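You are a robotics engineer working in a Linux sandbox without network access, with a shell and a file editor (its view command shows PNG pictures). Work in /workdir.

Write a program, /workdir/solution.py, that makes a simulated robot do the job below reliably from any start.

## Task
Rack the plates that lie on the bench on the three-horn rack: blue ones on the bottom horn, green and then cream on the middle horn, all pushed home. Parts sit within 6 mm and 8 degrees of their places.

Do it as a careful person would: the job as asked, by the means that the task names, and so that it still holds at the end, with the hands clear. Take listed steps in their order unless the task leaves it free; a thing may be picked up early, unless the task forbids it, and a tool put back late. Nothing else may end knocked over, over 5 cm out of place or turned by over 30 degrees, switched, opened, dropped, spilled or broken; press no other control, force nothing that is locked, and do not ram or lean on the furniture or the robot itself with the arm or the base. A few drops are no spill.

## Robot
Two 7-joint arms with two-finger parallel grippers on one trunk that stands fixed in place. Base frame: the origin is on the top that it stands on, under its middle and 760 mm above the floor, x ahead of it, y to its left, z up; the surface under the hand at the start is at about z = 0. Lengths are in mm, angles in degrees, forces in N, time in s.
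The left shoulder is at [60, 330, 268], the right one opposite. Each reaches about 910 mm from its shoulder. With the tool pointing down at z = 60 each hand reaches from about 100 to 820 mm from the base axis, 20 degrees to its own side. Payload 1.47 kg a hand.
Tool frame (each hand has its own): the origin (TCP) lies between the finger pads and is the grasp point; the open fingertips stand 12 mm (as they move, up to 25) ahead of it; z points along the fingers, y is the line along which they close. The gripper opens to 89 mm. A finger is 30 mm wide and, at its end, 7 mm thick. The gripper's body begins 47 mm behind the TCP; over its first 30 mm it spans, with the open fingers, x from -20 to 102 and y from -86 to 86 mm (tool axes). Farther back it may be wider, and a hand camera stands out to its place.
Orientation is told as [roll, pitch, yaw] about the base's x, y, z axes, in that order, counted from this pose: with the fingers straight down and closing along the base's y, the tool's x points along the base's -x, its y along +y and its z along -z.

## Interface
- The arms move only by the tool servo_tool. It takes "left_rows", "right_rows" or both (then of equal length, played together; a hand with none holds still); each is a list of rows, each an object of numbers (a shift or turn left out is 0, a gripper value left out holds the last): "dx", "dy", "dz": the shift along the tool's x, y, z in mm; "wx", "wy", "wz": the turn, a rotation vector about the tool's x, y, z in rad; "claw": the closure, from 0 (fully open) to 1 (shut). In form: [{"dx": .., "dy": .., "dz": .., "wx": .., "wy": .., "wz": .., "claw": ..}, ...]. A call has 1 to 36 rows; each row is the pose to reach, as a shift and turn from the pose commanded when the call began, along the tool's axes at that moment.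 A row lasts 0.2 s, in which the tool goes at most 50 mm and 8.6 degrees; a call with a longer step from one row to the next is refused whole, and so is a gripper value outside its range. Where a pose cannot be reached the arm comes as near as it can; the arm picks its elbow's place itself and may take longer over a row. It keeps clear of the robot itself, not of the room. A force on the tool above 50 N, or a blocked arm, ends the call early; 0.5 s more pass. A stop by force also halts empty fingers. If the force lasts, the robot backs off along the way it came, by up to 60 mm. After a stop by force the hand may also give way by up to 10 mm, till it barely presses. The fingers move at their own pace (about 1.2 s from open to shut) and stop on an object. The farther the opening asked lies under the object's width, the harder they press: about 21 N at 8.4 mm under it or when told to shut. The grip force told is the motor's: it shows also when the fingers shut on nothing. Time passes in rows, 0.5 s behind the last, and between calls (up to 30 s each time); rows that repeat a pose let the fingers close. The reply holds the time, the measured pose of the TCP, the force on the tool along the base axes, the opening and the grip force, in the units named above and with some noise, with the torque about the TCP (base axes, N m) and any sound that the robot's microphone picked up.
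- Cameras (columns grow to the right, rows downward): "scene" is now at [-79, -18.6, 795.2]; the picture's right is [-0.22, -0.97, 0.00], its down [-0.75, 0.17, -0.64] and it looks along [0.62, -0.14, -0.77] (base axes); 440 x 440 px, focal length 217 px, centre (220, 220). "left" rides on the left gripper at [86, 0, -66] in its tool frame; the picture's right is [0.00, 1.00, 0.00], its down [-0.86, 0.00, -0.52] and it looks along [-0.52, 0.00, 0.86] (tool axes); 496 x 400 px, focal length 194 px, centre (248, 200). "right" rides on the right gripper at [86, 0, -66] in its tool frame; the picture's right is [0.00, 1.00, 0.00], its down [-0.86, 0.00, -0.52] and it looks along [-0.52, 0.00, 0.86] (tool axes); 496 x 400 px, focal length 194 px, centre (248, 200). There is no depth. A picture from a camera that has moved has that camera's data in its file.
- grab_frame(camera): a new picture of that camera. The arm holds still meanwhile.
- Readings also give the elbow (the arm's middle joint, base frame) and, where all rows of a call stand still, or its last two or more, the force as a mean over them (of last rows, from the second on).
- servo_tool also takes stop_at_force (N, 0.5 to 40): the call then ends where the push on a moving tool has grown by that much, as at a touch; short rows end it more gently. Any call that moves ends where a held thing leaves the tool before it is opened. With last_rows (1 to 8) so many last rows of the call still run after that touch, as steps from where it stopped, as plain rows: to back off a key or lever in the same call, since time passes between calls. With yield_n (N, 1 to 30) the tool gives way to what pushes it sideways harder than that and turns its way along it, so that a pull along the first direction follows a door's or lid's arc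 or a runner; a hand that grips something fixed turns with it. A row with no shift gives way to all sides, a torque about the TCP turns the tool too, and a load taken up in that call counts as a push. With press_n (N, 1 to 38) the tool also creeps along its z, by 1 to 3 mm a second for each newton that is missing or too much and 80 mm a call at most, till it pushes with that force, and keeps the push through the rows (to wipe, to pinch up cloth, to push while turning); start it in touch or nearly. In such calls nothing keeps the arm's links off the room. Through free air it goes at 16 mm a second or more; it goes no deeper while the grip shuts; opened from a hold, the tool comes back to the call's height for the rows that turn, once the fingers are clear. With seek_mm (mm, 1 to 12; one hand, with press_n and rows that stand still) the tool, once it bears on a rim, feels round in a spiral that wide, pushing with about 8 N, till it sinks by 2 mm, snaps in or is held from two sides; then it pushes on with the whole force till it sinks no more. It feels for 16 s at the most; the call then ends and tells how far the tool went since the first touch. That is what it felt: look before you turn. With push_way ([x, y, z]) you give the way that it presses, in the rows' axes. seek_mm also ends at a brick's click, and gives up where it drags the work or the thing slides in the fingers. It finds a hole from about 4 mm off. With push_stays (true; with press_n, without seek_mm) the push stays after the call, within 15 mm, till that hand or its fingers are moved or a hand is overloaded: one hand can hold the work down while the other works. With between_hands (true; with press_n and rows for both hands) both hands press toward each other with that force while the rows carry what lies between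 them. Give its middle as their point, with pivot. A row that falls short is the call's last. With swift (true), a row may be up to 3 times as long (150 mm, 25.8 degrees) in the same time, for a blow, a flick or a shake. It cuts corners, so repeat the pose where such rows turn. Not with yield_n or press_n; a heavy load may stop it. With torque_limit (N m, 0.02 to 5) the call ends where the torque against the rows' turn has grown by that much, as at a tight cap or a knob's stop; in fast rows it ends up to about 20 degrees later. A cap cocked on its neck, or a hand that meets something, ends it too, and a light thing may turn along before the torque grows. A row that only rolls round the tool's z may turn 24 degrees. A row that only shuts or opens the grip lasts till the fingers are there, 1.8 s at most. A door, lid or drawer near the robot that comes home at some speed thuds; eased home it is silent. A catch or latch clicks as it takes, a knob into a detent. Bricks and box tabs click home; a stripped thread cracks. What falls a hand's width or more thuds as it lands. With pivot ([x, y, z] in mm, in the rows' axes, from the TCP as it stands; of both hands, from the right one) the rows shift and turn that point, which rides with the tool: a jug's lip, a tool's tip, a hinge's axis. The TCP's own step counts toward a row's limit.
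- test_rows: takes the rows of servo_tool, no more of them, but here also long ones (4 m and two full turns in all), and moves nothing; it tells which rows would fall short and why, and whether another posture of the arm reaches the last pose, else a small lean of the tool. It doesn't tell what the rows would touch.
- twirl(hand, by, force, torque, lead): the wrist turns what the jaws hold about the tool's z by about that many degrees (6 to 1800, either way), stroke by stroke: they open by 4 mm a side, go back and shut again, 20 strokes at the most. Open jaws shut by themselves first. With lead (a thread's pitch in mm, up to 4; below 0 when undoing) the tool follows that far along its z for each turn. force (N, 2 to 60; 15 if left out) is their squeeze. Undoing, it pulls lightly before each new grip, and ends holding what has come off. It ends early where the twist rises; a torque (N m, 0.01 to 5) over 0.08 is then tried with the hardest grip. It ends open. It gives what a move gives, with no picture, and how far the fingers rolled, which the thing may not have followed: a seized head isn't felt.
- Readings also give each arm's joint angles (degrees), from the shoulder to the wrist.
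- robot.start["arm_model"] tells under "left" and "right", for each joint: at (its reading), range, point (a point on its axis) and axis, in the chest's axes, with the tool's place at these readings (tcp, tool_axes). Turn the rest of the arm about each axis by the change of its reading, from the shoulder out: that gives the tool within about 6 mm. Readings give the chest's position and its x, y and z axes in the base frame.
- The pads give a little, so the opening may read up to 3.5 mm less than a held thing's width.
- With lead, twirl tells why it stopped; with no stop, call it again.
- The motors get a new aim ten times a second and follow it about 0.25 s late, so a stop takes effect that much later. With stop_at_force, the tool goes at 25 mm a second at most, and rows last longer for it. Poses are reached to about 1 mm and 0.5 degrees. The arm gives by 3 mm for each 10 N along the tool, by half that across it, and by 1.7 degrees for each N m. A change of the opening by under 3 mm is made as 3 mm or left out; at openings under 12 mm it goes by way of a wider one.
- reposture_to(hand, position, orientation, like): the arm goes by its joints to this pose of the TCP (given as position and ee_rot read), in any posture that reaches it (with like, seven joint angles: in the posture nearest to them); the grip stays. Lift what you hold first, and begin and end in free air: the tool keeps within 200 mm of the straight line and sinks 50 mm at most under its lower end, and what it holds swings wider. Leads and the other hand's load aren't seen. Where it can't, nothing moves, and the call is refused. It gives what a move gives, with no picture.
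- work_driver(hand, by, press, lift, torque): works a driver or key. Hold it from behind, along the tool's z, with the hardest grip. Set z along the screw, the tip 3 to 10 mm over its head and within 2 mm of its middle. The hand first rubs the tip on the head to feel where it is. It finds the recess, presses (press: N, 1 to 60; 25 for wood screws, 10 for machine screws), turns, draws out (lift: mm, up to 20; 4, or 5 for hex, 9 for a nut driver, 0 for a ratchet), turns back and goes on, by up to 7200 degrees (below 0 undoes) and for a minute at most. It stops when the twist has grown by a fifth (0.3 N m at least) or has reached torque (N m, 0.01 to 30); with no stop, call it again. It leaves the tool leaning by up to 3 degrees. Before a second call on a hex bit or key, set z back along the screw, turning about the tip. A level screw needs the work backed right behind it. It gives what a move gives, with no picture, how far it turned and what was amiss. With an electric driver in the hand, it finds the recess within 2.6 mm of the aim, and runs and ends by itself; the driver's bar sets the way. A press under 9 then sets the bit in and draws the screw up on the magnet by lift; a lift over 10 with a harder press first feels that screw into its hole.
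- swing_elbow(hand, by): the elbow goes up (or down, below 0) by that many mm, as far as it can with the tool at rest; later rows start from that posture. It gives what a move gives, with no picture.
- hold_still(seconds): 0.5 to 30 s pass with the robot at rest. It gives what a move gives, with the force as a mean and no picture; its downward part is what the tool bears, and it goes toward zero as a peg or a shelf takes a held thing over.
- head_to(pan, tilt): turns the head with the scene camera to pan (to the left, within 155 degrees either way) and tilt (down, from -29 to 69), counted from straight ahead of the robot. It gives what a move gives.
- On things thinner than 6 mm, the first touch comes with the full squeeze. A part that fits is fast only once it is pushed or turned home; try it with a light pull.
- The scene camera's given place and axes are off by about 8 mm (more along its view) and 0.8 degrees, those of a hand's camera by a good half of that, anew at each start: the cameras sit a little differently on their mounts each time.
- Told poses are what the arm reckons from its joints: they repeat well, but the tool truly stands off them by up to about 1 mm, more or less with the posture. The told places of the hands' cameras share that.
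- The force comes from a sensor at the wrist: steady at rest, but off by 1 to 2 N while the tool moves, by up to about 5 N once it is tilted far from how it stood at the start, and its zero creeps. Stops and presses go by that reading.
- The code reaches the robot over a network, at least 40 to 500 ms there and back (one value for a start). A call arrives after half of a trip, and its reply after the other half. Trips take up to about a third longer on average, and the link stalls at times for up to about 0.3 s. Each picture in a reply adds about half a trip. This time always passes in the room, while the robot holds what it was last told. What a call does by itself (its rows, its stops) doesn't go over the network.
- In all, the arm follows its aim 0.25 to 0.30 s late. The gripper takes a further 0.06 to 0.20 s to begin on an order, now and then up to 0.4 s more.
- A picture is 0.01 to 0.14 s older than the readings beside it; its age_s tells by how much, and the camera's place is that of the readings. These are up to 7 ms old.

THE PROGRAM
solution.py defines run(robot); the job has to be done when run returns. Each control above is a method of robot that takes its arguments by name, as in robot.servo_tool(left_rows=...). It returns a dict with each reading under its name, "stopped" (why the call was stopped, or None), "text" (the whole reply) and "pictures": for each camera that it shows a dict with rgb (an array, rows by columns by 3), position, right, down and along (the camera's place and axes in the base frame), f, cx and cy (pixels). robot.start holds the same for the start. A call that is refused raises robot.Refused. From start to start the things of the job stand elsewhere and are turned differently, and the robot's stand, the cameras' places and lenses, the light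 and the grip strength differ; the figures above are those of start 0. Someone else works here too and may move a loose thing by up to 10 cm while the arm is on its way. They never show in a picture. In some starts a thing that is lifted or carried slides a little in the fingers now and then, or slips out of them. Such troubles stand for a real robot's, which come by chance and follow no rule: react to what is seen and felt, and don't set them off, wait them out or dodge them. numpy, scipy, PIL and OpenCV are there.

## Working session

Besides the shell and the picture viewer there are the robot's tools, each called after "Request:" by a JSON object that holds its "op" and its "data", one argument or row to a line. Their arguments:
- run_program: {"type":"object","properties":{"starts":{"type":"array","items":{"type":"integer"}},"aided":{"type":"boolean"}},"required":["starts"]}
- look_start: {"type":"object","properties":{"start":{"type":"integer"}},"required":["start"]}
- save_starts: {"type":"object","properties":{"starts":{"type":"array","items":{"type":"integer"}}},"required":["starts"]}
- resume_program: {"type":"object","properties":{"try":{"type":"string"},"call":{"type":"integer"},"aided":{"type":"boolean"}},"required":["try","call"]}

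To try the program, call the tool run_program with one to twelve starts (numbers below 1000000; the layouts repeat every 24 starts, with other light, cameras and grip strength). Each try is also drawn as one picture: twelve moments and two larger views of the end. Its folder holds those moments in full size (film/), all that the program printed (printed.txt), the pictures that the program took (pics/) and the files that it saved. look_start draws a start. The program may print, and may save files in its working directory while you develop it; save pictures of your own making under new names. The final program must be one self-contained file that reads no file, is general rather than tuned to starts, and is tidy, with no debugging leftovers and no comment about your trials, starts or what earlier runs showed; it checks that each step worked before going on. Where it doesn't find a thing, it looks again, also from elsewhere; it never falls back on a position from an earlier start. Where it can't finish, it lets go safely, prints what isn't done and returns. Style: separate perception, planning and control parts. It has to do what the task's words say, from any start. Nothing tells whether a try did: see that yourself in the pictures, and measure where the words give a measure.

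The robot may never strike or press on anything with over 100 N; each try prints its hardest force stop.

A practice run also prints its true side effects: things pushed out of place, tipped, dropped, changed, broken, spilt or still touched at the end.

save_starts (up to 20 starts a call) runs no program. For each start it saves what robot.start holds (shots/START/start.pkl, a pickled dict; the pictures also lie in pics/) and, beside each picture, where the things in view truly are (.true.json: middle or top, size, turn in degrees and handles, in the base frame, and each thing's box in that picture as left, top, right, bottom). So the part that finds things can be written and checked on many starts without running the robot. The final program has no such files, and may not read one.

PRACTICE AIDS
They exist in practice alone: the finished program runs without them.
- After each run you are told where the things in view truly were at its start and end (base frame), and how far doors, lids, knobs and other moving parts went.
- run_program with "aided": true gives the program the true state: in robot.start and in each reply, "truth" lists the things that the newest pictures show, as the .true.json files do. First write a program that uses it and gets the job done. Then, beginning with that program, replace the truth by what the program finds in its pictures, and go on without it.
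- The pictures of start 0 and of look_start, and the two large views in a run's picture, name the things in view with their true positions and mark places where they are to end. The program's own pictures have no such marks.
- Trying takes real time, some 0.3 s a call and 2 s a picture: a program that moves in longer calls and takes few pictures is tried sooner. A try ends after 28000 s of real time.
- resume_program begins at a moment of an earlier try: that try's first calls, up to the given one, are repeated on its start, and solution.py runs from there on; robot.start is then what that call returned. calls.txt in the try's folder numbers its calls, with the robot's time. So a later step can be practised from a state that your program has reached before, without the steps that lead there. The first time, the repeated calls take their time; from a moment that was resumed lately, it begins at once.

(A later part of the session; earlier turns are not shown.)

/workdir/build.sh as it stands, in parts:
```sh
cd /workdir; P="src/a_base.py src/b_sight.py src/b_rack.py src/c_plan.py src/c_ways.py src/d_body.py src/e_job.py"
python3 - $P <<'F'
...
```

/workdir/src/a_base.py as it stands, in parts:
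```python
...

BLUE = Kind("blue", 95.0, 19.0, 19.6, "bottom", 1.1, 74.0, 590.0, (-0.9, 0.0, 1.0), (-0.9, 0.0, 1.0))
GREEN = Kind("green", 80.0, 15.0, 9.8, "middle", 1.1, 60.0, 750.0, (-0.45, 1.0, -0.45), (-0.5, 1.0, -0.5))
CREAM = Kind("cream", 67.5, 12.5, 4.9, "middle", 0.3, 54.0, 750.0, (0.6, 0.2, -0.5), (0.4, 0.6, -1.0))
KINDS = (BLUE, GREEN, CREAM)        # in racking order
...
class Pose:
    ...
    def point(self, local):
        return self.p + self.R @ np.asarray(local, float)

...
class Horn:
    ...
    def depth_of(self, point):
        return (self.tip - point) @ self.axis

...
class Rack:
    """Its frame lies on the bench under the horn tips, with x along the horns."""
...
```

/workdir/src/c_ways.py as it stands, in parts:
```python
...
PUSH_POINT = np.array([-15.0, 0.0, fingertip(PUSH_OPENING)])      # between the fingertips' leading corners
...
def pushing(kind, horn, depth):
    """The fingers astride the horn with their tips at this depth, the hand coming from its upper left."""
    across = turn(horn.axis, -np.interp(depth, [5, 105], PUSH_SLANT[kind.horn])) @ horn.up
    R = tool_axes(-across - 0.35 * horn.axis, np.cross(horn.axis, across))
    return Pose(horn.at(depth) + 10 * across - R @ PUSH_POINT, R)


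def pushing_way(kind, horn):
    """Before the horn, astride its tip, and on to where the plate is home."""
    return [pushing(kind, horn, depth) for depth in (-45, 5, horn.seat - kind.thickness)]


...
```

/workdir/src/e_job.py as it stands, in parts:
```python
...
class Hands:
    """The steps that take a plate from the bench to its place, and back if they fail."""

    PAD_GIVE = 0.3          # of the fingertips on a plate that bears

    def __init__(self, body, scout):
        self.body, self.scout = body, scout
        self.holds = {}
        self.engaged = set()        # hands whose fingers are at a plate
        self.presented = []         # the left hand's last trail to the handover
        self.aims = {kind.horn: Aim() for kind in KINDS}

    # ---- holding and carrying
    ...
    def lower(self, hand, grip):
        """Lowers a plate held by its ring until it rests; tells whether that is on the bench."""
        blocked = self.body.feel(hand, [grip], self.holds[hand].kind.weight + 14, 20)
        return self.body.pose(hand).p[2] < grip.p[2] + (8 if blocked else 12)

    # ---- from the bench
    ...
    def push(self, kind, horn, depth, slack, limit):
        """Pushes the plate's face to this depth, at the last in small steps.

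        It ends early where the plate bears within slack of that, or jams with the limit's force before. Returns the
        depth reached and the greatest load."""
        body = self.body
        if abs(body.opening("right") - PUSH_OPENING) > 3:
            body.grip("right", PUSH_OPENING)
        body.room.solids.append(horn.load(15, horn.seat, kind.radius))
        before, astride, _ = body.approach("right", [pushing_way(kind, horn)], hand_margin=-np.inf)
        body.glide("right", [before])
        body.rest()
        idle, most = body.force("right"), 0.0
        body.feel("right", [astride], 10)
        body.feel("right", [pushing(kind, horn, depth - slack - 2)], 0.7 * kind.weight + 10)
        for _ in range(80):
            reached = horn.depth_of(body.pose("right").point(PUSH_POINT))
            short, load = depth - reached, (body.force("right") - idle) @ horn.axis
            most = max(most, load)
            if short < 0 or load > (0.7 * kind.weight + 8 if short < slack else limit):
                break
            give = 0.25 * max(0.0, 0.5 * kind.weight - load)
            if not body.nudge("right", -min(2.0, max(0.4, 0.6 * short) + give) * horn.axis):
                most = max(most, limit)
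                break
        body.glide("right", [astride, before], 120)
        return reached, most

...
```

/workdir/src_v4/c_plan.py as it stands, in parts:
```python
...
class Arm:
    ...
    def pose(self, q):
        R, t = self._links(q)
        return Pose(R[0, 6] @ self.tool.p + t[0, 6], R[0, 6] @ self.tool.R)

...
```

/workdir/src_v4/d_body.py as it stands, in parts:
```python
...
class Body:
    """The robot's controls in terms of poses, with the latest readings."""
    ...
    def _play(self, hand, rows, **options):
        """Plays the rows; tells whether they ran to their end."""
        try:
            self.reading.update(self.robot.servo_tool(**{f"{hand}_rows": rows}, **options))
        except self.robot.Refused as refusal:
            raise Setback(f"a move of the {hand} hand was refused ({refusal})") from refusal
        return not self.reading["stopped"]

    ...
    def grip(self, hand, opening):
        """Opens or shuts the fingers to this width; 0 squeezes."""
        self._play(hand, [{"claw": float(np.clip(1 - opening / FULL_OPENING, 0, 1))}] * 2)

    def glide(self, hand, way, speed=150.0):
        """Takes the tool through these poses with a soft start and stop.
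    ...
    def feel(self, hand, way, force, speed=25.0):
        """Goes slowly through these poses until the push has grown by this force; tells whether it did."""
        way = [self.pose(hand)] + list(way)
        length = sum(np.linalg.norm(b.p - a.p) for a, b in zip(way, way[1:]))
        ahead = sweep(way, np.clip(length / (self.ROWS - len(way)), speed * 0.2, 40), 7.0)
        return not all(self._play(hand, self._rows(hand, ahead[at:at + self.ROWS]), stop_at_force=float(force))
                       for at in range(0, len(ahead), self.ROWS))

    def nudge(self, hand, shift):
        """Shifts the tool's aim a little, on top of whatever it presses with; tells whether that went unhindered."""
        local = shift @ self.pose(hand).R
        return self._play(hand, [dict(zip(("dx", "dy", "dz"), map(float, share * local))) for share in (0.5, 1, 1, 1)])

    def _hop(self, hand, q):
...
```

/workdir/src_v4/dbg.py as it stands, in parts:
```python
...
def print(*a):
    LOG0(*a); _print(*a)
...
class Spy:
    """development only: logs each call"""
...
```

```bash
cd /workdir && cat buildx.sh src/x_exp.py; grep -n "@@ push g\|@@ rack\|@@ aim" runs/044_start132/calls.log | sed -n 1,22p | cut -c1-140; a=$(grep -n "@@ push green" runs/044_start132/calls.log | head -1 | cut -d: -f1); sed -n "$((a-34)),$((a))p" runs/044_start132/calls.log | sed 's/ q\[[^]]*\]//' | cut -c1-170
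```

```text
cd /workdir; sh build.sh "$@"
cat >> solution.py <<'G'
_run=run
def run(robot):
    if 'arm_model' not in robot.start: robot.start['arm_model']=MODEL0
    _run(robot)
G
cat src/model0.py >> solution.py
def run(robot):
    r=Spy(robot); job=Job(r); b=job.body; job.set_rack(Rack.at(426,-600,0)); horn=job.rack.horns['middle']; kind=GREEN
    horn.seat-=15
    before,astride,home=pushing_way(kind,horn)
    dep=lambda y=0: (horn.tip-b.pose('right').point([-15,y,fingertip(PUSH_OPENING)]))@horn.axis-(horn.seat-15)
    def show(tag):
        print('@@',tag,'%.2f (%.2f)'%(dep(),dep(34)-dep(-34)),b.force('right'),b.opening('right'),(b.reading['stopped'] or '')[:40])
    def nudge(d):
        v=-d*horn.axis@b.pose('right').R
        b._play('right',[dict(dx=v[0]*s,dy=v[1]*s,dz=v[2]*s) for s in (.5,1,1,1)])
    show('start')
    for d in [2,2,2,1,1,1]+[.5]*5+[.3]*12+[1]*4:
        nudge(d); show(d)
    nudge(-8); show('back')
    b.feel('right',[home.moved(-14*horn.axis)],8,4); show('feel8')
    nudge(-4); b.feel('right',[home.moved(-14*horn.axis)],16,4); show('feel16')
5:@@ rack [ 377.6 -604.4    0. ] 0.09 [(True, 132.0), (True, 158.0), (True, 121.0)]
59:@@ rack [ 376.5 -601.4    0. ] -0.3 [(True, 132.0), (True, 158.0), (True, 121.0)]
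75:@@ rack [ 377.6 -599.6    0. ] 0.59 [(True, 132.0), (True, 158.0), (True, 121.0)]
112:@@ aim [0.0, -1.0] True
168:@@ rack [ 377.6 -599.6    0. ] 0.59 [(False, 112.0), (True, 158.0), (True, 121.0)]
227:@@ aim [0.0, -1.0] True
247:@@ rack [ 377.6 -599.6    0. ] 0.59 [(False, 91.9), (True, 158.0), (True, 121.0)]
307:@@ aim [0.0, -1.0] True
329:@@ rack [ 377.6 -599.6    0. ] 0.59 [(False, 71.8), (True, 158.0), (True, 121.0)]
401:@@ aim [0.0, -1.0] True
423:@@ push green aim 150.9 reached [142.8  18.2]
424:@@ rack [ 377.6 -599.6    0. ] 0.59 [(False, 71.8), (False, 142.5), (True, 121.0)]
464:@@ aim [0.0, -1.0] True
485:@@ push green aim 126.4 reached [127.5   8.5]
486:@@ rack [ 377.6 -599.6    0. ] 0.59 [(False, 71.8), (False, 126.4), (True, 121.0)]
544:@@ aim [0.0, -1.0] True
596:@@ push green aim 110.3 reached [110.6   8.8]
597:@@ rack [ 377.6 -599.6    0. ] 0.59 [(False, 71.8), (False, 110.3), (True, 121.0)]
656:@@ aim [0.0, -1.0] True
677:@@ push green aim 94.2 reached [94.9  8.8]
678:@@ rack [ 377.6 -599.6    0. ] 0.59 [(False, 71.8), (False, 94.2), (True, 121.0)]
751:@@ aim [0.0, -1.0] True
  #352 servo20 r t573.5 p[496.6,-393.2,462.8] e[4.3,-44.5,-92.2] F[0.2,0.4,-9.6] T[0.06,0.02,0.01] g14.8/21.3  
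  #353 servo11 r t576.2 p[463.6,-593.7,459.0] e[4.7,-45.1,-93.0] F[-0.1,-0.2,-9.8] T[0.04,0.03,0.01] g14.8/21.3  
  #354 servo4 r t577.6 p[419.9,-593.8,456.9] e[3.9,-45.1,-91.9] F[0.0,-0.3,-9.8] T[0.07,0.01,0.01] g14.8/21.0  
  #355 hold_ r t578.7 p[419.4,-593.7,456.9] e[3.8,-45.1,-91.9] F[0.3,-0.3,-9.8] T[0.06,0.04,-0.02] g14.8/20.8  
  #356 grab_frame {'camera': 'right'}
@@ held green slip [-0. -0. -1.]
  #357 servo5 r t580.4 p[394.0,-594.3,454.6] e[4.4,-44.7,-92.3] F[0.4,-0.1,-10.0] T[0.04,0.08,-0.04] g14.8/21.6  
  #358 hold_ r t581.5 p[394.3,-594.2,454.5] e[4.4,-44.7,-92.3] F[0.1,-0.4,-9.9] T[0.06,0.04,0.0] g14.8/20.9  
  #359 grab_frame {'camera': 'right'}
@@ held green slip [-0.  -0.1 -0.7]
  #360 servo3 r t582.9 p[387.0,-594.0,455.2] e[4.6,-45.0,-93.0] F[0.0,0.0,-9.7] T[0.05,0.04,0.0] g14.8/21.3  
  #361 servo19 r t587.2 p[343.5,-594.4,451.7] e[4.0,-44.9,-92.3] F[0.2,-0.1,-9.6] T[0.06,0.04,-0.01] g14.8/21.3 {'stop_at_force': 10.0} 
@@ aim [0.0, -1.0] True
  #362 servo2 r t588.8 p[343.5,-594.4,452.1] e[4.0,-44.9,-92.3] F[0.0,-0.1,-0.2] T[-0.02,0.0,0.0] g32.9/0.1  
  #363 servo8 r t590.9 p[340.0,-538.0,508.6] e[4.0,-44.9,-92.2] F[-0.1,-0.2,-0.2] T[-0.01,-0.01,0.02] g32.9/0.0  
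  #364 servo6 r t592.8 p[410.2,-537.4,512.2] e[3.9,-44.9,-92.2] F[-0.1,-0.3,0.0] T[0.02,-0.01,0.02] g32.9/0.1  
  #365 servo2 r t594.4 p[410.1,-537.3,512.3] e[3.9,-44.9,-92.3] F[0.1,-0.2,0.0] T[0.0,0.01,0.0] g61.9/0.1  
  #366 repos r t595.9 p[452.4,-553.1,459.6] e[22.1,-35.0,-121.6] F[0.0,-0.4,0.0] T[0.01,-0.01,0.01] g61.9/0.1  
  #367 repos r t597.3 p[490.8,-558.2,398.1] e[29.5,-21.0,-143.8] F[0.0,-0.6,0.2] T[0.06,-0.01,0.01] g61.9/0.0  
  #368 repos r t598.6 p[463.4,-568.3,393.5] e[41.6,-19.6,-171.8] F[0.2,0.0,0.0] T[-0.03,0.02,-0.01] g61.9/0.1  
  #369 repos r t600.0 p[443.2,-577.7,410.9] e[58.6,-7.2,164.1] F[0.3,-0.3,0.3] T[0.05,0.01,-0.04] g61.9/0.0  
  #370 servo1 r t600.8 p[442.4,-578.3,410.8] e[58.6,-7.4,164.1] F[0.2,-0.2,0.3] T[0.03,0.0,-0.03] g61.9/0.0  
  #371 hold_ r t601.8 p[442.5,-578.2,410.9] e[58.6,-7.4,164.1] F[0.3,-0.3,0.3] T[0.03,0.01,-0.05] g61.9/0.2  
  #372 servo10 r t604.4 p[392.4,-578.5,407.6] e[58.6,-7.4,164.1] F[0.3,-0.1,0.1] T[0.01,0.0,-0.04] g61.9/0.1 {'stop_at_force': 10.0} 
  #373 servo26 r t610.1 p[266.0,-578.5,402.8] e[58.9,-6.5,165.1] F[7.1,1.4,3.5] T[-0.06,0.05,0.07] g62.3/1.6 {'stop_at_force': 16.86} 
  #374 servo4 r t611.5 p[264.7,-578.6,403.1] e[58.9,-6.5,165.0] F[6.6,1.8,2.8] T[-0.06,0.07,0.04] g62.3/1.3  
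  #375 servo4 r t612.9 p[261.5,-579.0,402.8] e[58.9,-6.5,164.9] F[4.7,1.8,2.5] T[-0.04,0.08,-0.02] g62.3/1.2  
  #376 servo4 r t614.3 p[260.1,-578.5,402.9] e[58.9,-6.5,165.1] F[7.0,1.8,2.3] T[-0.01,0.05,0.05] g62.3/0.4  
  #377 servo4 r t615.6 p[258.4,-578.7,402.9] e[59.0,-6.5,165.0] F[6.0,1.8,3.7] T[-0.06,0.07,0.03] g62.3/0.7  
  #378 servo4 r t617.0 p[256.4,-578.4,402.9] e[59.0,-6.5,165.1] F[7.2,2.8,3.6] T[-0.09,0.09,0.04] g62.3/0.7  
  #379 servo4 r t618.4 p[254.9,-578.4,402.8] e[59.0,-6.4,165.1] F[8.1,1.9,3.3] T[-0.08,0.04,0.06] g62.9/1.8  
  #380 servo4 r t619.7 p[254.6,-578.4,402.9] e[58.9,-6.1,165.3] F[12.6,0.5,2.6] T[-0.08,-0.12,0.05] g62.3/1.7  
  #381 servo4 r t621.1 p[254.4,-578.2,403.0] e[58.9,-5.9,165.6] F[18.4,-0.6,1.9] T[-0.09,-0.22,0.13] g62.3/1.4  
  #382 servo11 r t623.9 p[435.4,-584.1,405.3] e[58.4,-8.2,163.0] F[0.2,0.0,0.4] T[0.03,-0.01,-0.01] g61.9/0.1  
@@ push green aim 150.9 reached [142.8  18.2]
```

```bash
cd /workdir && python3 - <<'E'
def sub(f,a,b):
    s=open(f).read(); assert s.count(a)==1,(f,a,s.count(a)); open(f,'w').write(s.replace(a,b))
sub('src/e_job.py','''        """Lowers a plate held by its ring until it rests; tells whether that is on the bench."""
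        blocked = self.body.feel(hand, [grip], self.holds[hand].kind.weight + 14, 20)
        return self.body.pose(hand).p[2] < grip.p[2] + (8 if blocked else 12)
''','''        """Lowers a plate held by its ring until it rests; tells whether that may be on the bench.

        It rests early where it has slid down in the fingers."""
        self.body.feel(hand, [grip], self.holds[hand].kind.weight + 14, 20)
        return self.body.pose(hand).p[2] < grip.p[2] + 17
''')
E
cat > src/x_exp.py <<'E'
def run(robot):
    r=Spy(robot); b=Body(r); rack=Rack((377.6,-599.6),0.59); horn=rack.horns['middle']; kind=GREEN
    def state():
        p=b.pose('right'); return horn.depth_of(p.point(PUSH_POINT)), p.R[:,1]@horn.axis
    def nudge(d,wz,shares=(.5,1,1,1)):
        v=-d*horn.axis@b.pose('right').R
        b._play('right',[dict(dx=v[0]*s,dy=v[1]*s,dz=v[2]*s,wz=wz*s) for s in shares])
    b.feel('right',[pushing(kind,horn,5)],10); b.feel('right',[pushing(kind,horn,32)],17)
    for name,step,n,shares in (('a',1.5,12,(.5,1,1,1)),('b',0.7,20,(.5,1,1,1)),('c',0.3,24,(1,1)),('d',1.5,12,np.r_[np.linspace(.1,1,10),1,1]),('e',0.7,20,np.r_[np.linspace(.1,1,10),1,1]),('f',3,8,(.5,1,1,1))):
        out=[]
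        for _ in range(n):
            d0,s0=state(); nudge(step,0.7*s0/0.94,shares); d1,s1=state()
            out.append('%.1f/%+.1f'%(d1-d0,np.degrees(s1)/0.53))
        print(name,step,' '.join(out),'at %.1f'%d1)
    b.glide('right',[pushing(kind,horn,5),pushing(kind,horn,-45)],120)
E
sh buildx.sh x_exp
```

```text
(no output)
```

Request:
{"op": "resume_program", "data": {
  "try": "044_start132",
  "call": 371
}}

```text
start 132: the program ran to its end; ended at 782 s after 99 calls; force stops 0; side effects: none; picture: runs/045_start132/film.png
truly, at the start (base frame, mm): two-kilo weight plate middle [468.0, -33.0, 10.0], turned 87.0 degrees; two-kilo weight plate middle [460.0, -510.0, 10.0], turned 92.0 degrees; two-kilo weight plate middle [464.0, -262.0, 10.0], turned 101.0 degrees; one-kilo weight plate middle [459.0, 181.0, 8.0], turned 101.0 degrees; one-kilo weight plate middle [665.0, 180.0, 8.0], turned 102.0 degrees; one-kilo weight plate middle [707.0, -180.0, 8.0], turned 88.0 degrees; one-kilo weight plate middle [682.0, -530.0, 8.0], turned 88.0 degrees; half-kilo weight plate middle [482.0, -698.0, 6.0], turned 94.0 degrees; half-kilo weight plate middle [694.0, -7.0, 6.0], turned 96.0 degrees; half-kilo weight plate middle [709.0, -361.0, 6.0], turned 91.0 degrees; half-kilo weight plate middle [658.0, -703.0, 6.0], turned 92.0 degrees; one-and-a-half-kilo weight plate middle [248.0, -600.0, 601.0], turned 95.0 degrees; one-and-a-half-kilo weight plate middle [230.0, -600.0, 600.0], turned 92.0 degrees; five-kilo weight plate middle [234.0, -600.0, 145.0], turned 92.0 degrees
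truly, at the end (base frame, mm): two-kilo weight plate middle [256.0, -600.0, 146.0], turned 84.0 degrees; two-kilo weight plate middle [296.0, -600.0, 148.0], turned 93.0 degrees; two-kilo weight plate middle [276.0, -600.0, 147.0], turned 91.0 degrees; one-kilo weight plate middle [248.0, -600.0, 385.0], turned 86.0 degrees; one-kilo weight plate middle [665.0, 180.0, 8.0], turned 102.0 degrees; one-kilo weight plate middle [707.0, -180.0, 8.0], turned 88.0 degrees; one-kilo weight plate middle [682.0, -530.0, 8.0], turned 88.0 degrees; half-kilo weight plate middle [482.0, -698.0, 6.0], turned 94.0 degrees; half-kilo weight plate middle [694.0, -7.0, 6.0], turned 96.0 degrees; half-kilo weight plate middle [709.0, -361.0, 6.0], turned 91.0 degrees; half-kilo weight plate middle [658.0, -703.0, 6.0], turned 92.0 degrees; one-and-a-half-kilo weight plate middle [248.0, -600.0, 601.0], turned 95.0 degrees; one-and-a-half-kilo weight plate middle [230.0, -600.0, 600.0], turned 92.0 degrees; five-kilo weight plate middle [234.0, -600.0, 145.0], turned 92.0 degrees
truly, parts that move: check scale tare button slides from 0 (shut) to 2 (open) mm: -0 at the start, -0 to -0 on the way, -0 at the end
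a 1.5 1.3/+0.4 1.6/+0.1 1.6/-0.3 0.1/-0.2 1.4/-0.1 2.4/-0.1 1.3/-0.2 1.1/+0.2 1.1/+0.1 1.1/+0.2 1.9/+0.3 1.7/+0.3 at 45.2
b 0.7 0.1/+0.3 0.4/-0.7 1.9/-0.4 0.9/+0.1 0.1/+0.1 0.0/+0.1 1.6/+0.3 0.7/+0.2 -0.0/+0.1 1.8/+0.1 0.0/+0.3 0.9/-0.2 1.1/-0.3 0.3/-0.3 1.5/-0.3 0.2/+0.1 1.0/+0.1 0.3/+0.2 1.4/+0.1 0.0/+0.1 at 59.4
c 0.3 0.1/+0.2 1.2/-0.7 0.1/-0.3 0.1/-0.4 0.3/-0.0 -0.0/-0.0 0.4/+0.2 0.0/+0.2 1.2/+0.1 0.0/+0.1 0.4/+0.1 0.0/+0.1 0.0/+0.1 0.4/+0.1 0.4/-0.1 0.4/+0.1 -0.0/-0.1 0.5/-0.1 0.6/-0.1 0.4/+0.1 0.0/+0.1 0.3/+0.1 0.3/+0.1 0.1/+0.1 at 66.6
d 1.5 1.5/+0.2 1.5/+0.2 1.4/+0.2 2.4/-0.6 0.3/-0.7 1.7/-0.1 1.5/+0.1 1.1/+0.1 2.0/-0.1 1.3/-0.1 1.6/-0.1 1.6/+0.3 at 84.5
e 0.7 1.0/+0.3 1.2/+0.4 0.1/+0.4 1.2/-0.5 -0.0/-0.4 1.1/-0.0 1.0/-0.2 0.4/-0.2 0.8/-0.2 0.8/-0.2 1.1/+0.7 0.6/+0.2 1.4/+0.2 0.0/+0.2 1.0/-0.3 0.0/-0.3 1.7/-0.3 0.2/+0.2 0.3/+0.3 1.6/+0.2 at 100.0
f 3 3.0/+0.2 2.5/-0.5 3.9/-0.5 2.0/-0.1 3.3/+0.4 2.8/+0.4 3.2/+0.4 1.9/-0.5 at 122.6
```

```bash
cd /workdir && python3 - <<'E'
def sub(f,a,b):
    s=open(f).read(); assert s.count(a)==1,(f,a,s.count(a)); open(f,'w').write(s.replace(a,b))
sub('src/a_base.py','"bottom", 1.1, 74.0','"bottom", 1.3, 74.0')
sub('src/a_base.py','"middle", 1.1, 60.0','"middle", 0.7, 60.0')
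sub('src/a_base.py','"middle", 0.3, 54.0','"middle", 0.55, 54.0')
sub('src/d_body.py','''    def nudge(self, hand, shift):
        """Shifts the tool's aim a little, on top of whatever it presses with; tells whether that went unhindered."""
        local = shift @ self.pose(hand).R
        return self._play(hand, [dict(zip(("dx", "dy", "dz"), map(float, share * local))) for share in (0.5, 1, 1, 1)])
''','''    def nudge(self, hand, shift, roll):
        """Shifts and rolls the tool's aim a little, on top of whatever it presses with; tells whether that worked."""
        step = np.r_[shift @ self.pose(hand).R, roll]
        return self._play(hand, [dict(zip(("dx", "dy", "dz", "wz"), map(float, share * step)))
                                 for share in (0.5, 1, 1, 1)])
''')
sub('src/c_ways.py','''def pushing_way(kind, horn):''','''def squaring_roll(tool, horn):
    """A roll, in radians, toward where both fingertips stand equally deep, so that the plate is square on the horn."""
    skew = (tool.R[:, 1] @ horn.axis) / (tool.R[:, 0] @ horn.axis)
    return 0.6 * skew if abs(skew) > np.radians(0.1) else 0.0


def pushing_way(kind, horn):''')
sub('src/e_job.py','''            give = 0.25 * max(0.0, 0.5 * kind.weight - load)
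            if not body.nudge("right", -min(2.0, max(0.4, 0.6 * short) + give) * horn.axis):
''','''            step = min(2.0, max(0.35, 0.5 * short) + 0.25 * max(0.0, 0.5 * kind.weight - load))
            if not body.nudge("right", -step * horn.axis, squaring_roll(body.pose("right"), horn)):
''')
sub('src/e_job.py','''    PAD_GIVE = 0.3          # of the fingertips on a plate that bears
''','''    PAD_GIVE = 0.6          # of the fingertips on a plate that bears
''')
sub('src/e_job.py','''"""Pushes the plate's face to this depth, at the last in small steps.''','''"""Pushes the plate's face to this depth, at the last in small steps that also set it square.''')
E
sh build.sh x_dev; awk 'length>120{print FILENAME": "FNR": "length}' src/[a-e]_*.py
```

```text
(no output)
```

Request:
{"op": "run_program", "data": {
  "starts": [136,137,138,139,140,141,142,143]
}}

```text
start 136: the program ran to its end; ended at 1707 s after 979 calls; force stops 0; side effects: none; picture: runs/046_start136/film.png
truly, at the start (base frame, mm): two-kilo weight plate middle [410.0, -34.0, 10.0], turned 90.0 degrees; two-kilo weight plate middle [391.0, -495.0, 10.0], turned 92.0 degrees; two-kilo weight plate middle [410.0, -270.0, 10.0], turned 84.0 degrees; one-kilo weight plate middle [420.0, 201.0, 8.0], turned 91.0 degrees; one-kilo weight plate middle [608.0, 164.0, 8.0], turned 87.0 degrees; one-kilo weight plate middle [639.0, -190.0, 8.0], turned 94.0 degrees; one-kilo weight plate middle [611.0, -540.0, 8.0], turned 89.0 degrees; half-kilo weight plate middle [433.0, -710.0, 6.0], turned 89.0 degrees; half-kilo weight plate middle [654.0, -12.0, 6.0], turned 86.0 degrees; half-kilo weight plate middle [616.0, -364.0, 6.0], turned 84.0 degrees; half-kilo weight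 plate middle [639.0, -755.0, 6.0], turned 67.0 degrees; one-and-a-half-kilo weight plate middle [198.0, -600.0, 601.0], turned 95.0 degrees; one-and-a-half-kilo weight plate middle [179.0, -600.0, 600.0], turned 92.0 degrees; five-kilo weight plate middle [183.0, -600.0, 145.0], turned 92.0 degrees
truly, at the end (base frame, mm): two-kilo weight plate middle [206.0, -600.0, 146.0], turned 87.0 degrees; two-kilo weight plate middle [247.0, -600.0, 148.0], turned 93.0 degrees; two-kilo weight plate middle [226.0, -600.0, 147.0], turned 88.0 degrees; half-kilo weight plate middle [265.0, -600.0, 389.0], turned 92.0 degrees; half-kilo weight plate middle [279.0, -600.0, 390.0], turned 91.0 degrees; one-and-a-half-kilo weight plate middle [198.0, -600.0, 601.0], turned 95.0 degrees; one-and-a-half-kilo weight plate middle [179.0, -600.0, 600.0], turned 92.0 degrees
truly, parts that move: check scale tare button slides from 0 (shut) to 2 (open) mm: -0 at the start, -0 to -0 on the way, -0 at the end
Racked 3 blue, 4 green, 4 cream.

start 137: the program ran to its end; ended at 1703 s after 984 calls; force stops 0; side effects: none; picture: runs/046_start137/film.png
truly, at the start (base frame, mm): two-kilo weight plate middle [468.0, -34.0, 10.0], turned 92.0 degrees; two-kilo weight plate middle [472.0, -485.0, 10.0], turned 97.0 degrees; two-kilo weight plate middle [463.0, -252.0, 10.0], turned 91.0 degrees; one-kilo weight plate middle [477.0, 201.0, 8.0], turned 80.0 degrees; one-kilo weight plate middle [693.0, 197.0, 8.0], turned 95.0 degrees; one-kilo weight plate middle [668.0, -169.0, 8.0], turned 91.0 degrees; one-kilo weight plate middle [676.0, -545.0, 8.0], turned 89.0 degrees; half-kilo weight plate middle [463.0, -686.0, 6.0], turned 102.0 degrees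; half-kilo weight plate middle [661.0, 21.0, 6.0], turned 88.0 degrees; half-kilo weight plate middle [680.0, -353.0, 6.0], turned 88.0 degrees; half-kilo weight plate middle [675.0, -750.0, 6.0], turned 124.0 degrees; one-and-a-half-kilo weight plate middle [248.0, -600.0, 601.0], turned 95.0 degrees; one-and-a-half-kilo weight plate middle [229.0, -600.0, 600.0], turned 92.0 degrees
truly, at the end (base frame, mm): two-kilo weight plate middle [256.0, -600.0, 146.0], turned 86.0 degrees; two-kilo weight plate middle [296.0, -600.0, 148.0], turned 91.0 degrees; two-kilo weight plate middle [275.0, -600.0, 147.0], turned 90.0 degrees; one-kilo weight plate middle [259.0, -600.0, 386.0], turned 88.0 degrees; one-kilo weight plate middle [274.0, -600.0, 387.0], turned 89.0 degrees; half-kilo weight plate middle [315.0, -600.0, 389.0], turned 92.0 degrees; half-kilo weight plate middle [302.0, -600.0, 388.0], turned 88.0 degrees; half-kilo weight plate middle [328.0, -600.0, 390.0], turned 97.0 degrees; one-and-a-half-kilo weight plate middle [248.0, -600.0, 601.0], turned 95.0 degrees; one-and-a-half-kilo weight plate middle [229.0, -600.0, 600.0], turned 92.0 degrees; five-kilo weight plate middle [233.0, -600.0, 145.0], turned 92.0 degrees
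truly, parts that move: check scale tare button slides from 0 (shut) to 2 (open) mm: -0 at the start, -0 to -0 on the way, -0 at the end
Racked 3 blue, 4 green, 4 cream.

start 138: the program ran to its end; ended at 1706 s after 933 calls; force stops 0; side effects: none; picture: runs/046_start138/film.png
truly, at the start (base frame, mm): two-kilo weight plate middle [480.0, -47.0, 10.0], turned 89.0 degrees; two-kilo weight plate middle [479.0, -500.0, 10.0], turned 85.0 degrees; two-kilo weight plate middle [475.0, -272.0, 10.0], turned 81.0 degrees; one-kilo weight plate middle [482.0, 178.0, 8.0], turned 98.0 degrees; one-kilo weight plate middle [692.0, 161.0, 8.0], turned 88.0 degrees; one-kilo weight plate middle [691.0, -179.0, 8.0], turned 85.0 degrees; one-kilo weight plate middle [694.0, -538.0, 8.0], turned 85.0 degrees; half-kilo weight plate middle [498.0, -701.0, 6.0], turned 99.0 degrees; half-kilo weight plate middle [690.0, -5.0, 6.0], turned 90.0 degrees; half-kilo weight plate middle [674.0, -366.0, 6.0], turned 91.0 degrees; half-kilo weight plate middle [700.0, -717.0, 6.0], turned 81.0 degrees; one-and-a-half-kilo weight plate middle [248.0, -600.0, 601.0], turned 95.0 degrees; one-and-a-half-kilo weight plate middle [229.0, -600.0, 600.0], turned 92.0 degrees
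truly, at the end (base frame, mm): two-kilo weight plate middle [256.0, -600.0, 146.0], turned 86.0 degrees; two-kilo weight plate middle [296.0, -600.0, 148.0], turned 91.0 degrees; two-kilo weight plate middle [276.0, -600.0, 147.0], turned 90.0 degrees; one-kilo weight plate middle [259.0, -600.0, 386.0], turned 89.0 degrees; one-kilo weight plate middle [274.0, -600.0, 387.0], turned 91.0 degrees; half-kilo weight plate middle [315.0, -600.0, 389.0], turned 93.0 degrees; half-kilo weight plate middle [302.0, -600.0, 388.0], turned 88.0 degrees; half-kilo weight plate middle [328.0, -600.0, 390.0], turned 90.0 degrees; one-and-a-half-kilo weight plate middle [248.0, -600.0, 601.0], turned 95.0 degrees; one-and-a-half-kilo weight plate middle [229.0, -600.0, 600.0], turned 92.0 degrees; five-kilo weight plate middle [233.0, -600.0, 145.0], turned 92.0 degrees
truly, parts that move: check scale tare button slides from 0 (shut) to 2 (open) mm: -0 at the start, -0 to -0 on the way, -0 at the end
Racked 3 blue, 4 green, 4 cream.

start 139: the program ran to its end; ended at 1861 s after 1016 calls; force stops 1, the hardest at 162 N; side effects: none; picture: runs/046_start139/film.png
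truly, at the start (base frame, mm): two-kilo weight plate middle [475.0, -40.0, 10.0], turned 90.0 degrees; two-kilo weight plate middle [457.0, -489.0, 10.0], turned 91.0 degrees; two-kilo weight plate middle [460.0, -260.0, 10.0], turned 86.0 degrees; one-kilo weight plate middle [481.0, 190.0, 8.0], turned 104.0 degrees; one-kilo weight plate middle [695.0, 166.0, 8.0], turned 85.0 degrees; one-kilo weight plate middle [679.0, -184.0, 8.0], turned 92.0 degrees; one-kilo weight plate middle [687.0, -538.0, 8.0], turned 85.0 degrees; half-kilo weight plate middle [485.0, -690.0, 6.0], turned 87.0 degrees; half-kilo weight plate middle [676.0, -14.0, 6.0], turned 87.0 degrees; half-kilo weight plate middle [676.0, -351.0, 6.0], turned 90.0 degrees; half-kilo weight plate middle [684.0, -710.0, 6.0], turned 90.0 degrees; one-and-a-half-kilo weight plate middle [248.0, -600.0, 601.0], turned 95.0 degrees; one-and-a-half-kilo weight plate middle [230.0, -600.0, 600.0], turned 92.0 degrees; five-kilo weight plate middle [234.0, -600.0, 145.0], turned 92.0 degrees
truly, at the end (base frame, mm): two-kilo weight plate middle [256.0, -600.0, 146.0], turned 86.0 degrees; two-kilo weight plate middle [297.0, -600.0, 148.0], turned 90.0 degrees; two-kilo weight plate middle [276.0, -600.0, 147.0], turned 90.0 degrees; one-kilo weight plate middle [259.0, -600.0, 386.0], turned 87.0 degrees; one-kilo weight plate middle [276.0, -600.0, 387.0], turned 89.0 degrees; half-kilo weight plate middle [315.0, -600.0, 389.0], turned 92.0 degrees; half-kilo weight plate middle [302.0, -600.0, 388.0], turned 88.0 degrees; half-kilo weight plate middle [329.0, -600.0, 390.0], turned 92.0 degrees; one-and-a-half-kilo weight plate middle [248.0, -600.0, 601.0], turned 95.0 degrees; one-and-a-half-kilo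 weight plate middle [230.0, -600.0, 600.0], turned 92.0 degrees; five-kilo weight plate middle [234.0, -600.0, 145.0], turned 92.0 degrees
truly, parts that move: check scale tare button slides from 0 (shut) to 2 (open) mm: -0 at the start, -0 to -0 on the way, -0 at the end
Racked 3 blue, 4 green, 4 cream.

start 140: the program ran to its end; ended at 1869 s after 1094 calls; force stops 0; side effects: none; picture: runs/046_start140/film.png
truly, at the start (base frame, mm): two-kilo weight plate middle [453.0, -40.0, 10.0], turned 88.0 degrees; two-kilo weight plate middle [459.0, -489.0, 10.0], turned 98.0 degrees; two-kilo weight plate middle [470.0, -265.0, 10.0], turned 90.0 degrees; one-kilo weight plate middle [464.0, 204.0, 8.0], turned 89.0 degrees; one-kilo weight plate middle [697.0, 173.0, 8.0], turned 78.0 degrees; one-kilo weight plate middle [708.0, -172.0, 8.0], turned 92.0 degrees; one-kilo weight plate middle [687.0, -539.0, 8.0], turned 92.0 degrees; half-kilo weight plate middle [510.0, -692.0, 6.0], turned 101.0 degrees; half-kilo weight plate middle [683.0, -7.0, 6.0], turned 89.0 degrees; half-kilo weight plate middle [657.0, -365.0, 6.0], turned 83.0 degrees; half-kilo weight plate middle [720.0, -741.0, 6.0], turned 88.0 degrees; one-and-a-half-kilo weight plate middle [248.0, -600.0, 601.0], turned 95.0 degrees; one-and-a-half-kilo weight plate middle [230.0, -600.0, 600.0], turned 92.0 degrees; five-kilo weight plate middle [234.0, -600.0, 145.0], turned 92.0 degrees
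truly, at the end (base frame, mm): two-kilo weight plate middle [256.0, -600.0, 146.0], turned 86.0 degrees; two-kilo weight plate middle [297.0, -600.0, 148.0], turned 91.0 degrees; two-kilo weight plate middle [276.0, -600.0, 147.0], turned 90.0 degrees; one-kilo weight plate middle [259.0, -600.0, 386.0], turned 88.0 degrees; one-kilo weight plate middle [274.0, -600.0, 387.0], turned 89.0 degrees; half-kilo weight plate middle [315.0, -600.0, 389.0], turned 93.0 degrees; half-kilo weight plate middle [302.0, -600.0, 388.0], turned 88.0 degrees; half-kilo weight plate middle [328.0, -600.0, 390.0], turned 90.0 degrees; one-and-a-half-kilo weight plate middle [248.0, -600.0, 601.0], turned 95.0 degrees; one-and-a-half-kilo weight plate middle [230.0, -600.0, 600.0], turned 92.0 degrees; five-kilo weight plate middle [234.0, -600.0, 145.0], turned 92.0 degrees
truly, parts that move: check scale tare button slides from 0 (shut) to 2 (open) mm: -0 at the start, -0 to -0 on the way, -0 at the end
Racked 3 blue, 4 green, 4 cream.

start 141: the program ran to its end; ended at 1664 s after 988 calls; force stops 0; side effects: none; picture: runs/046_start141/film.png
truly, at the start (base frame, mm): two-kilo weight plate middle [488.0, -36.0, 10.0], turned 89.0 degrees; two-kilo weight plate middle [475.0, -495.0, 10.0], turned 90.0 degrees; two-kilo weight plate middle [464.0, -266.0, 10.0], turned 88.0 degrees; one-kilo weight plate middle [481.0, 188.0, 8.0], turned 108.0 degrees; one-kilo weight plate middle [679.0, 165.0, 8.0], turned 90.0 degrees; one-kilo weight plate middle [693.0, -194.0, 8.0], turned 95.0 degrees; one-kilo weight plate middle [688.0, -534.0, 8.0], turned 95.0 degrees; half-kilo weight plate middle [500.0, -680.0, 6.0], turned 86.0 degrees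; half-kilo weight plate middle [716.0, -17.0, 6.0], turned 94.0 degrees; half-kilo weight plate middle [690.0, -365.0, 6.0], turned 90.0 degrees; half-kilo weight plate middle [699.0, -718.0, 6.0], turned 104.0 degrees; one-and-a-half-kilo weight plate middle [248.0, -600.0, 601.0], turned 95.0 degrees; one-and-a-half-kilo weight plate middle [229.0, -600.0, 600.0], turned 92.0 degrees
truly, at the end (base frame, mm): two-kilo weight plate middle [256.0, -600.0, 146.0], turned 75.0 degrees; two-kilo weight plate middle [296.0, -600.0, 148.0], turned 91.0 degrees; two-kilo weight plate middle [275.0, -600.0, 147.0], turned 90.0 degrees; one-kilo weight plate middle [259.0, -600.0, 386.0], turned 88.0 degrees; one-kilo weight plate middle [275.0, -600.0, 387.0], turned 92.0 degrees; half-kilo weight plate middle [315.0, -600.0, 389.0], turned 90.0 degrees; half-kilo weight plate middle [302.0, -600.0, 388.0], turned 88.0 degrees; half-kilo weight plate middle [329.0, -600.0, 390.0], turned 91.0 degrees; one-and-a-half-kilo weight plate middle [248.0, -600.0, 601.0], turned 95.0 degrees; one-and-a-half-kilo weight plate middle [229.0, -600.0, 600.0], turned 92.0 degrees; five-kilo weight plate middle [233.0, -600.0, 145.0], turned 92.0 degrees
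truly, parts that move: check scale tare button slides from 0 (shut) to 2 (open) mm: -0 at the start, -0 to -0 on the way, -0 at the end
Racked 3 blue, 4 green, 4 cream.

start 142: the program ran to its end; ended at 2166 s after 988 calls; force stops 0; side effects: none; picture: runs/046_start142/film.png
truly, at the start (base frame, mm): two-kilo weight plate middle [475.0, -40.0, 10.0], turned 90.0 degrees; two-kilo weight plate middle [441.0, -497.0, 10.0], turned 95.0 degrees; two-kilo weight plate middle [465.0, -256.0, 10.0], turned 91.0 degrees; one-kilo weight plate middle [463.0, 158.0, 8.0], turned 94.0 degrees; one-kilo weight plate middle [665.0, 195.0, 8.0], turned 80.0 degrees; one-kilo weight plate middle [696.0, -188.0, 8.0], turned 93.0 degrees; one-kilo weight plate middle [687.0, -560.0, 8.0], turned 91.0 degrees; half-kilo weight plate middle [502.0, -702.0, 6.0], turned 88.0 degrees; half-kilo weight plate middle [711.0, -13.0, 6.0], turned 89.0 degrees; half-kilo weight plate middle [703.0, -360.0, 6.0], turned 95.0 degrees; half-kilo weight plate middle [682.0, -751.0, 6.0], turned 105.0 degrees; one-and-a-half-kilo weight plate middle [248.0, -600.0, 601.0], turned 95.0 degrees; one-and-a-half-kilo weight plate middle [229.0, -600.0, 600.0], turned 92.0 degrees
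truly, at the end (base frame, mm): two-kilo weight plate middle [256.0, -600.0, 146.0], turned 86.0 degrees; two-kilo weight plate middle [296.0, -600.0, 148.0], turned 93.0 degrees; two-kilo weight plate middle [277.0, -600.0, 147.0], turned 91.0 degrees; one-kilo weight plate middle [275.0, -600.0, 387.0], turned 89.0 degrees; half-kilo weight plate middle [316.0, -600.0, 389.0], turned 92.0 degrees; half-kilo weight plate middle [302.0, -600.0, 388.0], turned 89.0 degrees; half-kilo weight plate middle [328.0, -600.0, 390.0], turned 93.0 degrees; one-and-a-half-kilo weight plate middle [248.0, -600.0, 601.0], turned 95.0 degrees; one-and-a-half-kilo weight plate middle [229.0, -600.0, 600.0], turned 92.0 degrees; five-kilo weight plate middle [233.0, -600.0, 145.0], turned 92.0 degrees
truly, parts that move: check scale tare button slides from 0 (shut) to 2 (open) mm: -0 at the start, -0 to -0 on the way, -0 at the end
Racked 3 blue, 4 green, 4 cream.

start 143: the program ran to its end; ended at 1828 s after 1061 calls; force stops 0; side effects: none; picture: runs/046_start143/film.png
truly, at the start (base frame, mm): two-kilo weight plate middle [474.0, -31.0, 10.0], turned 91.0 degrees; two-kilo weight plate middle [442.0, -507.0, 10.0], turned 89.0 degrees; two-kilo weight plate middle [455.0, -284.0, 10.0], turned 100.0 degrees; one-kilo weight plate middle [480.0, 188.0, 8.0], turned 93.0 degrees; one-kilo weight plate middle [683.0, 168.0, 8.0], turned 83.0 degrees; one-kilo weight plate middle [696.0, -182.0, 8.0], turned 95.0 degrees; one-kilo weight plate middle [706.0, -552.0, 8.0], turned 84.0 degrees; half-kilo weight plate middle [492.0, -698.0, 6.0], turned 98.0 degrees; half-kilo weight plate middle [680.0, -9.0, 6.0], turned 91.0 degrees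; half-kilo weight plate middle [658.0, -374.0, 6.0], turned 89.0 degrees; half-kilo weight plate middle [656.0, -740.0, 6.0], turned 91.0 degrees; one-and-a-half-kilo weight plate middle [248.0, -600.0, 601.0], turned 95.0 degrees; one-and-a-half-kilo weight plate middle [229.0, -600.0, 600.0], turned 92.0 degrees; five-kilo weight plate middle [233.0, -600.0, 145.0], turned 92.0 degrees
truly, at the end (base frame, mm): two-kilo weight plate middle [256.0, -600.0, 146.0], turned 86.0 degrees; two-kilo weight plate middle [296.0, -600.0, 148.0], turned 92.0 degrees; two-kilo weight plate middle [275.0, -600.0, 147.0], turned 91.0 degrees; one-kilo weight plate middle [259.0, -600.0, 386.0], turned 83.0 degrees; one-kilo weight plate middle [275.0, -600.0, 387.0], turned 89.0 degrees; half-kilo weight plate middle [314.0, -600.0, 389.0], turned 91.0 degrees; half-kilo weight plate middle [302.0, -600.0, 388.0], turned 90.0 degrees; half-kilo weight plate middle [328.0, -600.0, 390.0], turned 91.0 degrees; one-and-a-half-kilo weight plate middle [248.0, -600.0, 601.0], turned 95.0 degrees; one-and-a-half-kilo weight plate middle [229.0, -600.0, 600.0], turned 92.0 degrees; five-kilo weight plate middle [233.0, -600.0, 145.0], turned 92.0 degrees
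truly, parts that move: check scale tare button slides from 0 (shut) to 2 (open) mm: -0 at the start, -0 to -0 on the way, -0 at the end
Racked 3 blue, 4 green, 4 cream.
```

```bash
cd /workdir; python3 tilt.py 046; f=runs/046_start139/calls.log; n=$(grep -n "162 N" $f | head -1 | cut -d: -f1); sed -n "$((n-14)),$((n+30))p" $f | grep -v "stops so far: 1, the hardest at 162 N'\]" | sed 's/ q\[[^]]*\]//' | cut -c1-260; cat runs/046_start139/printed.txt
```

```text
046_start136 g+0.1° | g+0.2° 0.9/0.7 | g+0.6° 1.0/0.6 | g+0.3° 0.3/-0.1 | c-0.0° 0.8/0.4 | c+0.9° 0.8/-0.2 | c+0.3° -0.1/-0.7 | c+0.4° 1.2/1.1
046_start137 g-0.1° | g+0.2° 0.8/0.3 | g+0.3° 1.1/1.0 | g+0.5° 0.2/-0.2 | c+0.0° 0.9/0.3 | c+0.5° 0.3/-0.2 | c+0.3° 0.5/0.2 | c+0.5° 0.5/0.2
046_start138 g+0.0° | g+0.4° 0.5/-0.0 | g+0.5° 1.1/0.8 | g+0.4° -0.0/-0.2 | c+0.4° 0.6/0.6 | c+0.4° 1.7/1.6 | c-0.0° 0.5/0.1 | c+0.3° 0.1/-0.3
046_start139 g-0.1° | g-0.3° 1.3/1.0 | g+0.7° 0.9/-0.5 | KICK g+0.5° 0.8/0.4 | g+0.6° 24.2/24.1 | c+0.6° -23.0/-23.0 | c+0.5° 0.4/0.3 | c+0.7° 0.2/-0.0 | c+0.6° 1.0/0.9
046_start140 g+0.1° | g+0.9° 1.1/-0.1 | g+0.5° 0.6/0.0 | g+0.7° 0.2/-0.0 | c+0.9° 1.2/1.0 | c+0.7° 0.4/0.2 | c+0.3° 0.2/-0.2 | c+0.5° 0.0/-0.2
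046_start141 g+0.3° | g+0.7° 1.3/0.8 | g+0.4° -0.2/-0.5 | g+0.7° 1.2/0.9 | c+0.8° 0.1/0.1 | c+0.9° 1.2/1.0 | c+0.2° -0.0/-0.9 | c+0.6° 1.1/0.6
046_start142 g+0.1° | g+0.2° 0.7/0.5 | g+0.1° 0.5/0.3 | g+0.1° 1.3/1.2 | c+0.2° -0.0/-0.2 | c-0.4° 1.0/0.3 | c+0.2° 0.7/0.0 | c+0.3° 0.5/0.5
046_start143 g+0.2° | g+0.4° 1.0/0.6 | g+0.7° 0.3/-0.1 | g+0.4° 1.2/0.8 | c+0.1° 0.4/-0.0 | c-0.2° 0.6/0.2 | c+0.2° 0.1/-0.4 | c+0.6° 1.5/0.9
[0.65937647 0.28603096 0.05783157] [0.46139454 0.5282637  0.35559828] 0.36363636363636365
  #653 repos r t1198.1 p[442.3,-578.3,410.9] e[58.6,-7.3,164.2] F[0.9,-0.7,0.2] T[0.06,0.05,-0.14] g62.1/0.0  
  #654 servo1 r t1199.0 p[443.1,-577.8,410.9] e[58.6,-7.3,164.3] F[1.0,-0.5,0.3] T[0.07,0.04,-0.13] g62.1/0.0  
  #655 hold_ r t1200.3 p[443.1,-577.8,410.8] e[58.6,-7.4,164.3] F[1.1,-0.5,0.3] T[0.07,0.05,-0.14] g62.1/0.1  
  #656 servo11 r t1203.2 p[393.0,-578.5,407.2] e[58.6,-6.7,163.8] F[0.8,-0.6,0.3] T[0.07,0.02,-0.12] g62.1/0.0 {'stop_at_force': 10.0} 
  #657 servo18 r t1207.6 p[309.7,-577.1,405.8] e[58.7,-7.2,164.5] F[7.0,0.2,2.1] T[0.07,0.05,-0.02] g62.4/0.9 {'stop_at_force': 16.86} 
  #658 servo4 r t1209.1 p[308.2,-577.1,406.1] e[58.8,-7.2,164.5] F[7.3,0.7,2.5] T[0.05,0.06,-0.03] g62.4/1.1  
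  #659 servo4 r t1210.7 p[305.0,-577.2,406.3] e[58.8,-7.2,164.5] F[7.0,0.8,2.4] T[0.02,0.08,-0.05] g62.4/1.1  
  #660 servo4 r t1212.2 p[305.0,-577.2,406.3] e[58.9,-7.1,164.5] F[7.3,1.4,2.3] T[0.06,0.07,-0.02] g62.4/1.1  
  #661 servo4 r t1213.8 p[303.2,-577.2,406.4] e[59.0,-7.0,164.5] F[7.2,0.8,2.6] T[0.05,0.11,-0.06] g62.4/1.2  
  #662 servo4 r t1215.3 p[302.8,-577.4,406.5] e[58.9,-6.6,164.5] F[7.1,1.4,2.7] T[0.01,0.12,-0.06] g62.4/1.0  
  #663 servo4 r t1216.8 p[302.8,-577.4,406.5] e[58.9,-6.6,164.5] F[7.0,1.6,2.6] T[-0.02,0.13,-0.05] g62.4/1.7  
  #664 servo4 r t1218.3 p[302.7,-577.4,406.5] e[58.9,-6.8,164.5] F[7.7,1.4,3.8] T[-0.04,0.14,-0.07] g62.4/1.0  
  #665 servo4 r t1219.9 p[302.7,-577.4,406.5] e[58.9,-6.8,164.5] F[7.5,1.5,3.8] T[-0.04,0.14,-0.06] g62.4/1.5  
  #666 servo4 r t1221.6 p[324.2,-572.5,416.6] e[59.3,-4.2,168.6] F[0.6,-0.8,0.4] T[0.1,0.01,-0.09] g69.6/0.2  STOP row 4 (right hand): the force on the tool passed its limit at 16
     ! ['stops so far: 1, the hardest at 162 N', 'stopped in row 4 (right hand): the force on the tool passed its limit at 162 N (the readings are from after the stop); the commanded pose is now the measured one']
  #667 servo8 r t1223.9 p[443.9,-578.0,411.8] e[58.5,-6.9,164.0] F[0.6,-0.6,0.1] T[0.04,0.02,-0.09] g69.3/0.0  
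@@ push green aim 95.1 reached [95.  20.9]
@@ rack [ 377.8 -599.3    0. ] 0.54 [(False, 71.0), (False, 95.1), (True, 121.0)]
@@ mounts [1.04, -0.98, -2.74, 0.4, -0.26, -0.01] [-0.1, -2.64, 8.13, 0.05, 0.23, 0.34]
  #668 repos l t1225.8 p[454.9,90.2,251.8] e[52.1,-1.6,160.2] F[-2.1,3.0,0.3] T[-0.26,-0.24,0.36] g76.5/0.2  
  #669 repos l t1227.6 p[510.4,229.9,420.5] e[0.3,13.0,-179.7] F[-0.4,1.1,0.7] T[-0.18,-0.07,-0.05] g76.5/0.1  
  #670 repos r t1229.2 p[471.9,-512.3,377.7] e[26.3,-4.4,172.9] F[0.9,-0.5,0.4] T[0.09,0.09,-0.07] g69.3/0.0  
  #671 repos r t1230.7 p[529.9,-440.1,420.3] e[0.0,13.0,-179.9] F[0.0,-0.9,0.1] T[0.11,-0.02,0.04] g69.3/0.0  
  #672 grab_frame {'camera': 'left'}
  #673 grab_frame {'camera': 'right'}
@@ survey False [('c', 677, -350), ('c', 675, -11), ('c', 486, -690), ('c', 686, -709)]
  #674 grab_frame {'camera': 'left'}
  #675 grab_frame {'camera': 'right'}
  #676 repos l t1233.7 p[499.2,222.6,417.3] e[0.8,8.7,-150.5] F[-0.4,1.7,0.7] T[-0.27,-0.05,-0.05] g76.5/0.2  
  #677 repos l t1235.3 p[489.1,219.0,416.7] e[-1.0,8.8,-120.6] F[-0.8,1.3,0.7] T[-0.25,-0.14,-0.05] g76.5/0.1  
  #678 repos l t1236.9 p[480.0,219.8,420.5] e[0.2,12.8,-89.9] F[-1.2,1.4,0.3] T[-0.24,-0.21,-0.06] g76.5/0.0  
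  #679 hold_ r t1238.1 p[529.8,-440.2,420.0] e[-0.1,13.0,-179.9] F[0.3,-0.7,0.1] T[0.08,0.03,0.03] g69.3/0.1  
  #680 grab_frame {'camera': 'left'}
  #681 repos l t1240.1 p[492.4,158.0,420.2] e[-2.8,5.6,-135.9] F[-0.9,1.3,0.6] T[-0.22,-0.14,-0.03] g76.5/0.1  
  #682 repos l t1241.8 p[497.5,92.9,421.3] e[0.7,2.6,179.0] F[-0.8,1.3,0.6] T[-0.22,-0.13,-0.02] g76.5/0.1  
Racked 3 blue, 4 green, 4 cream.
```

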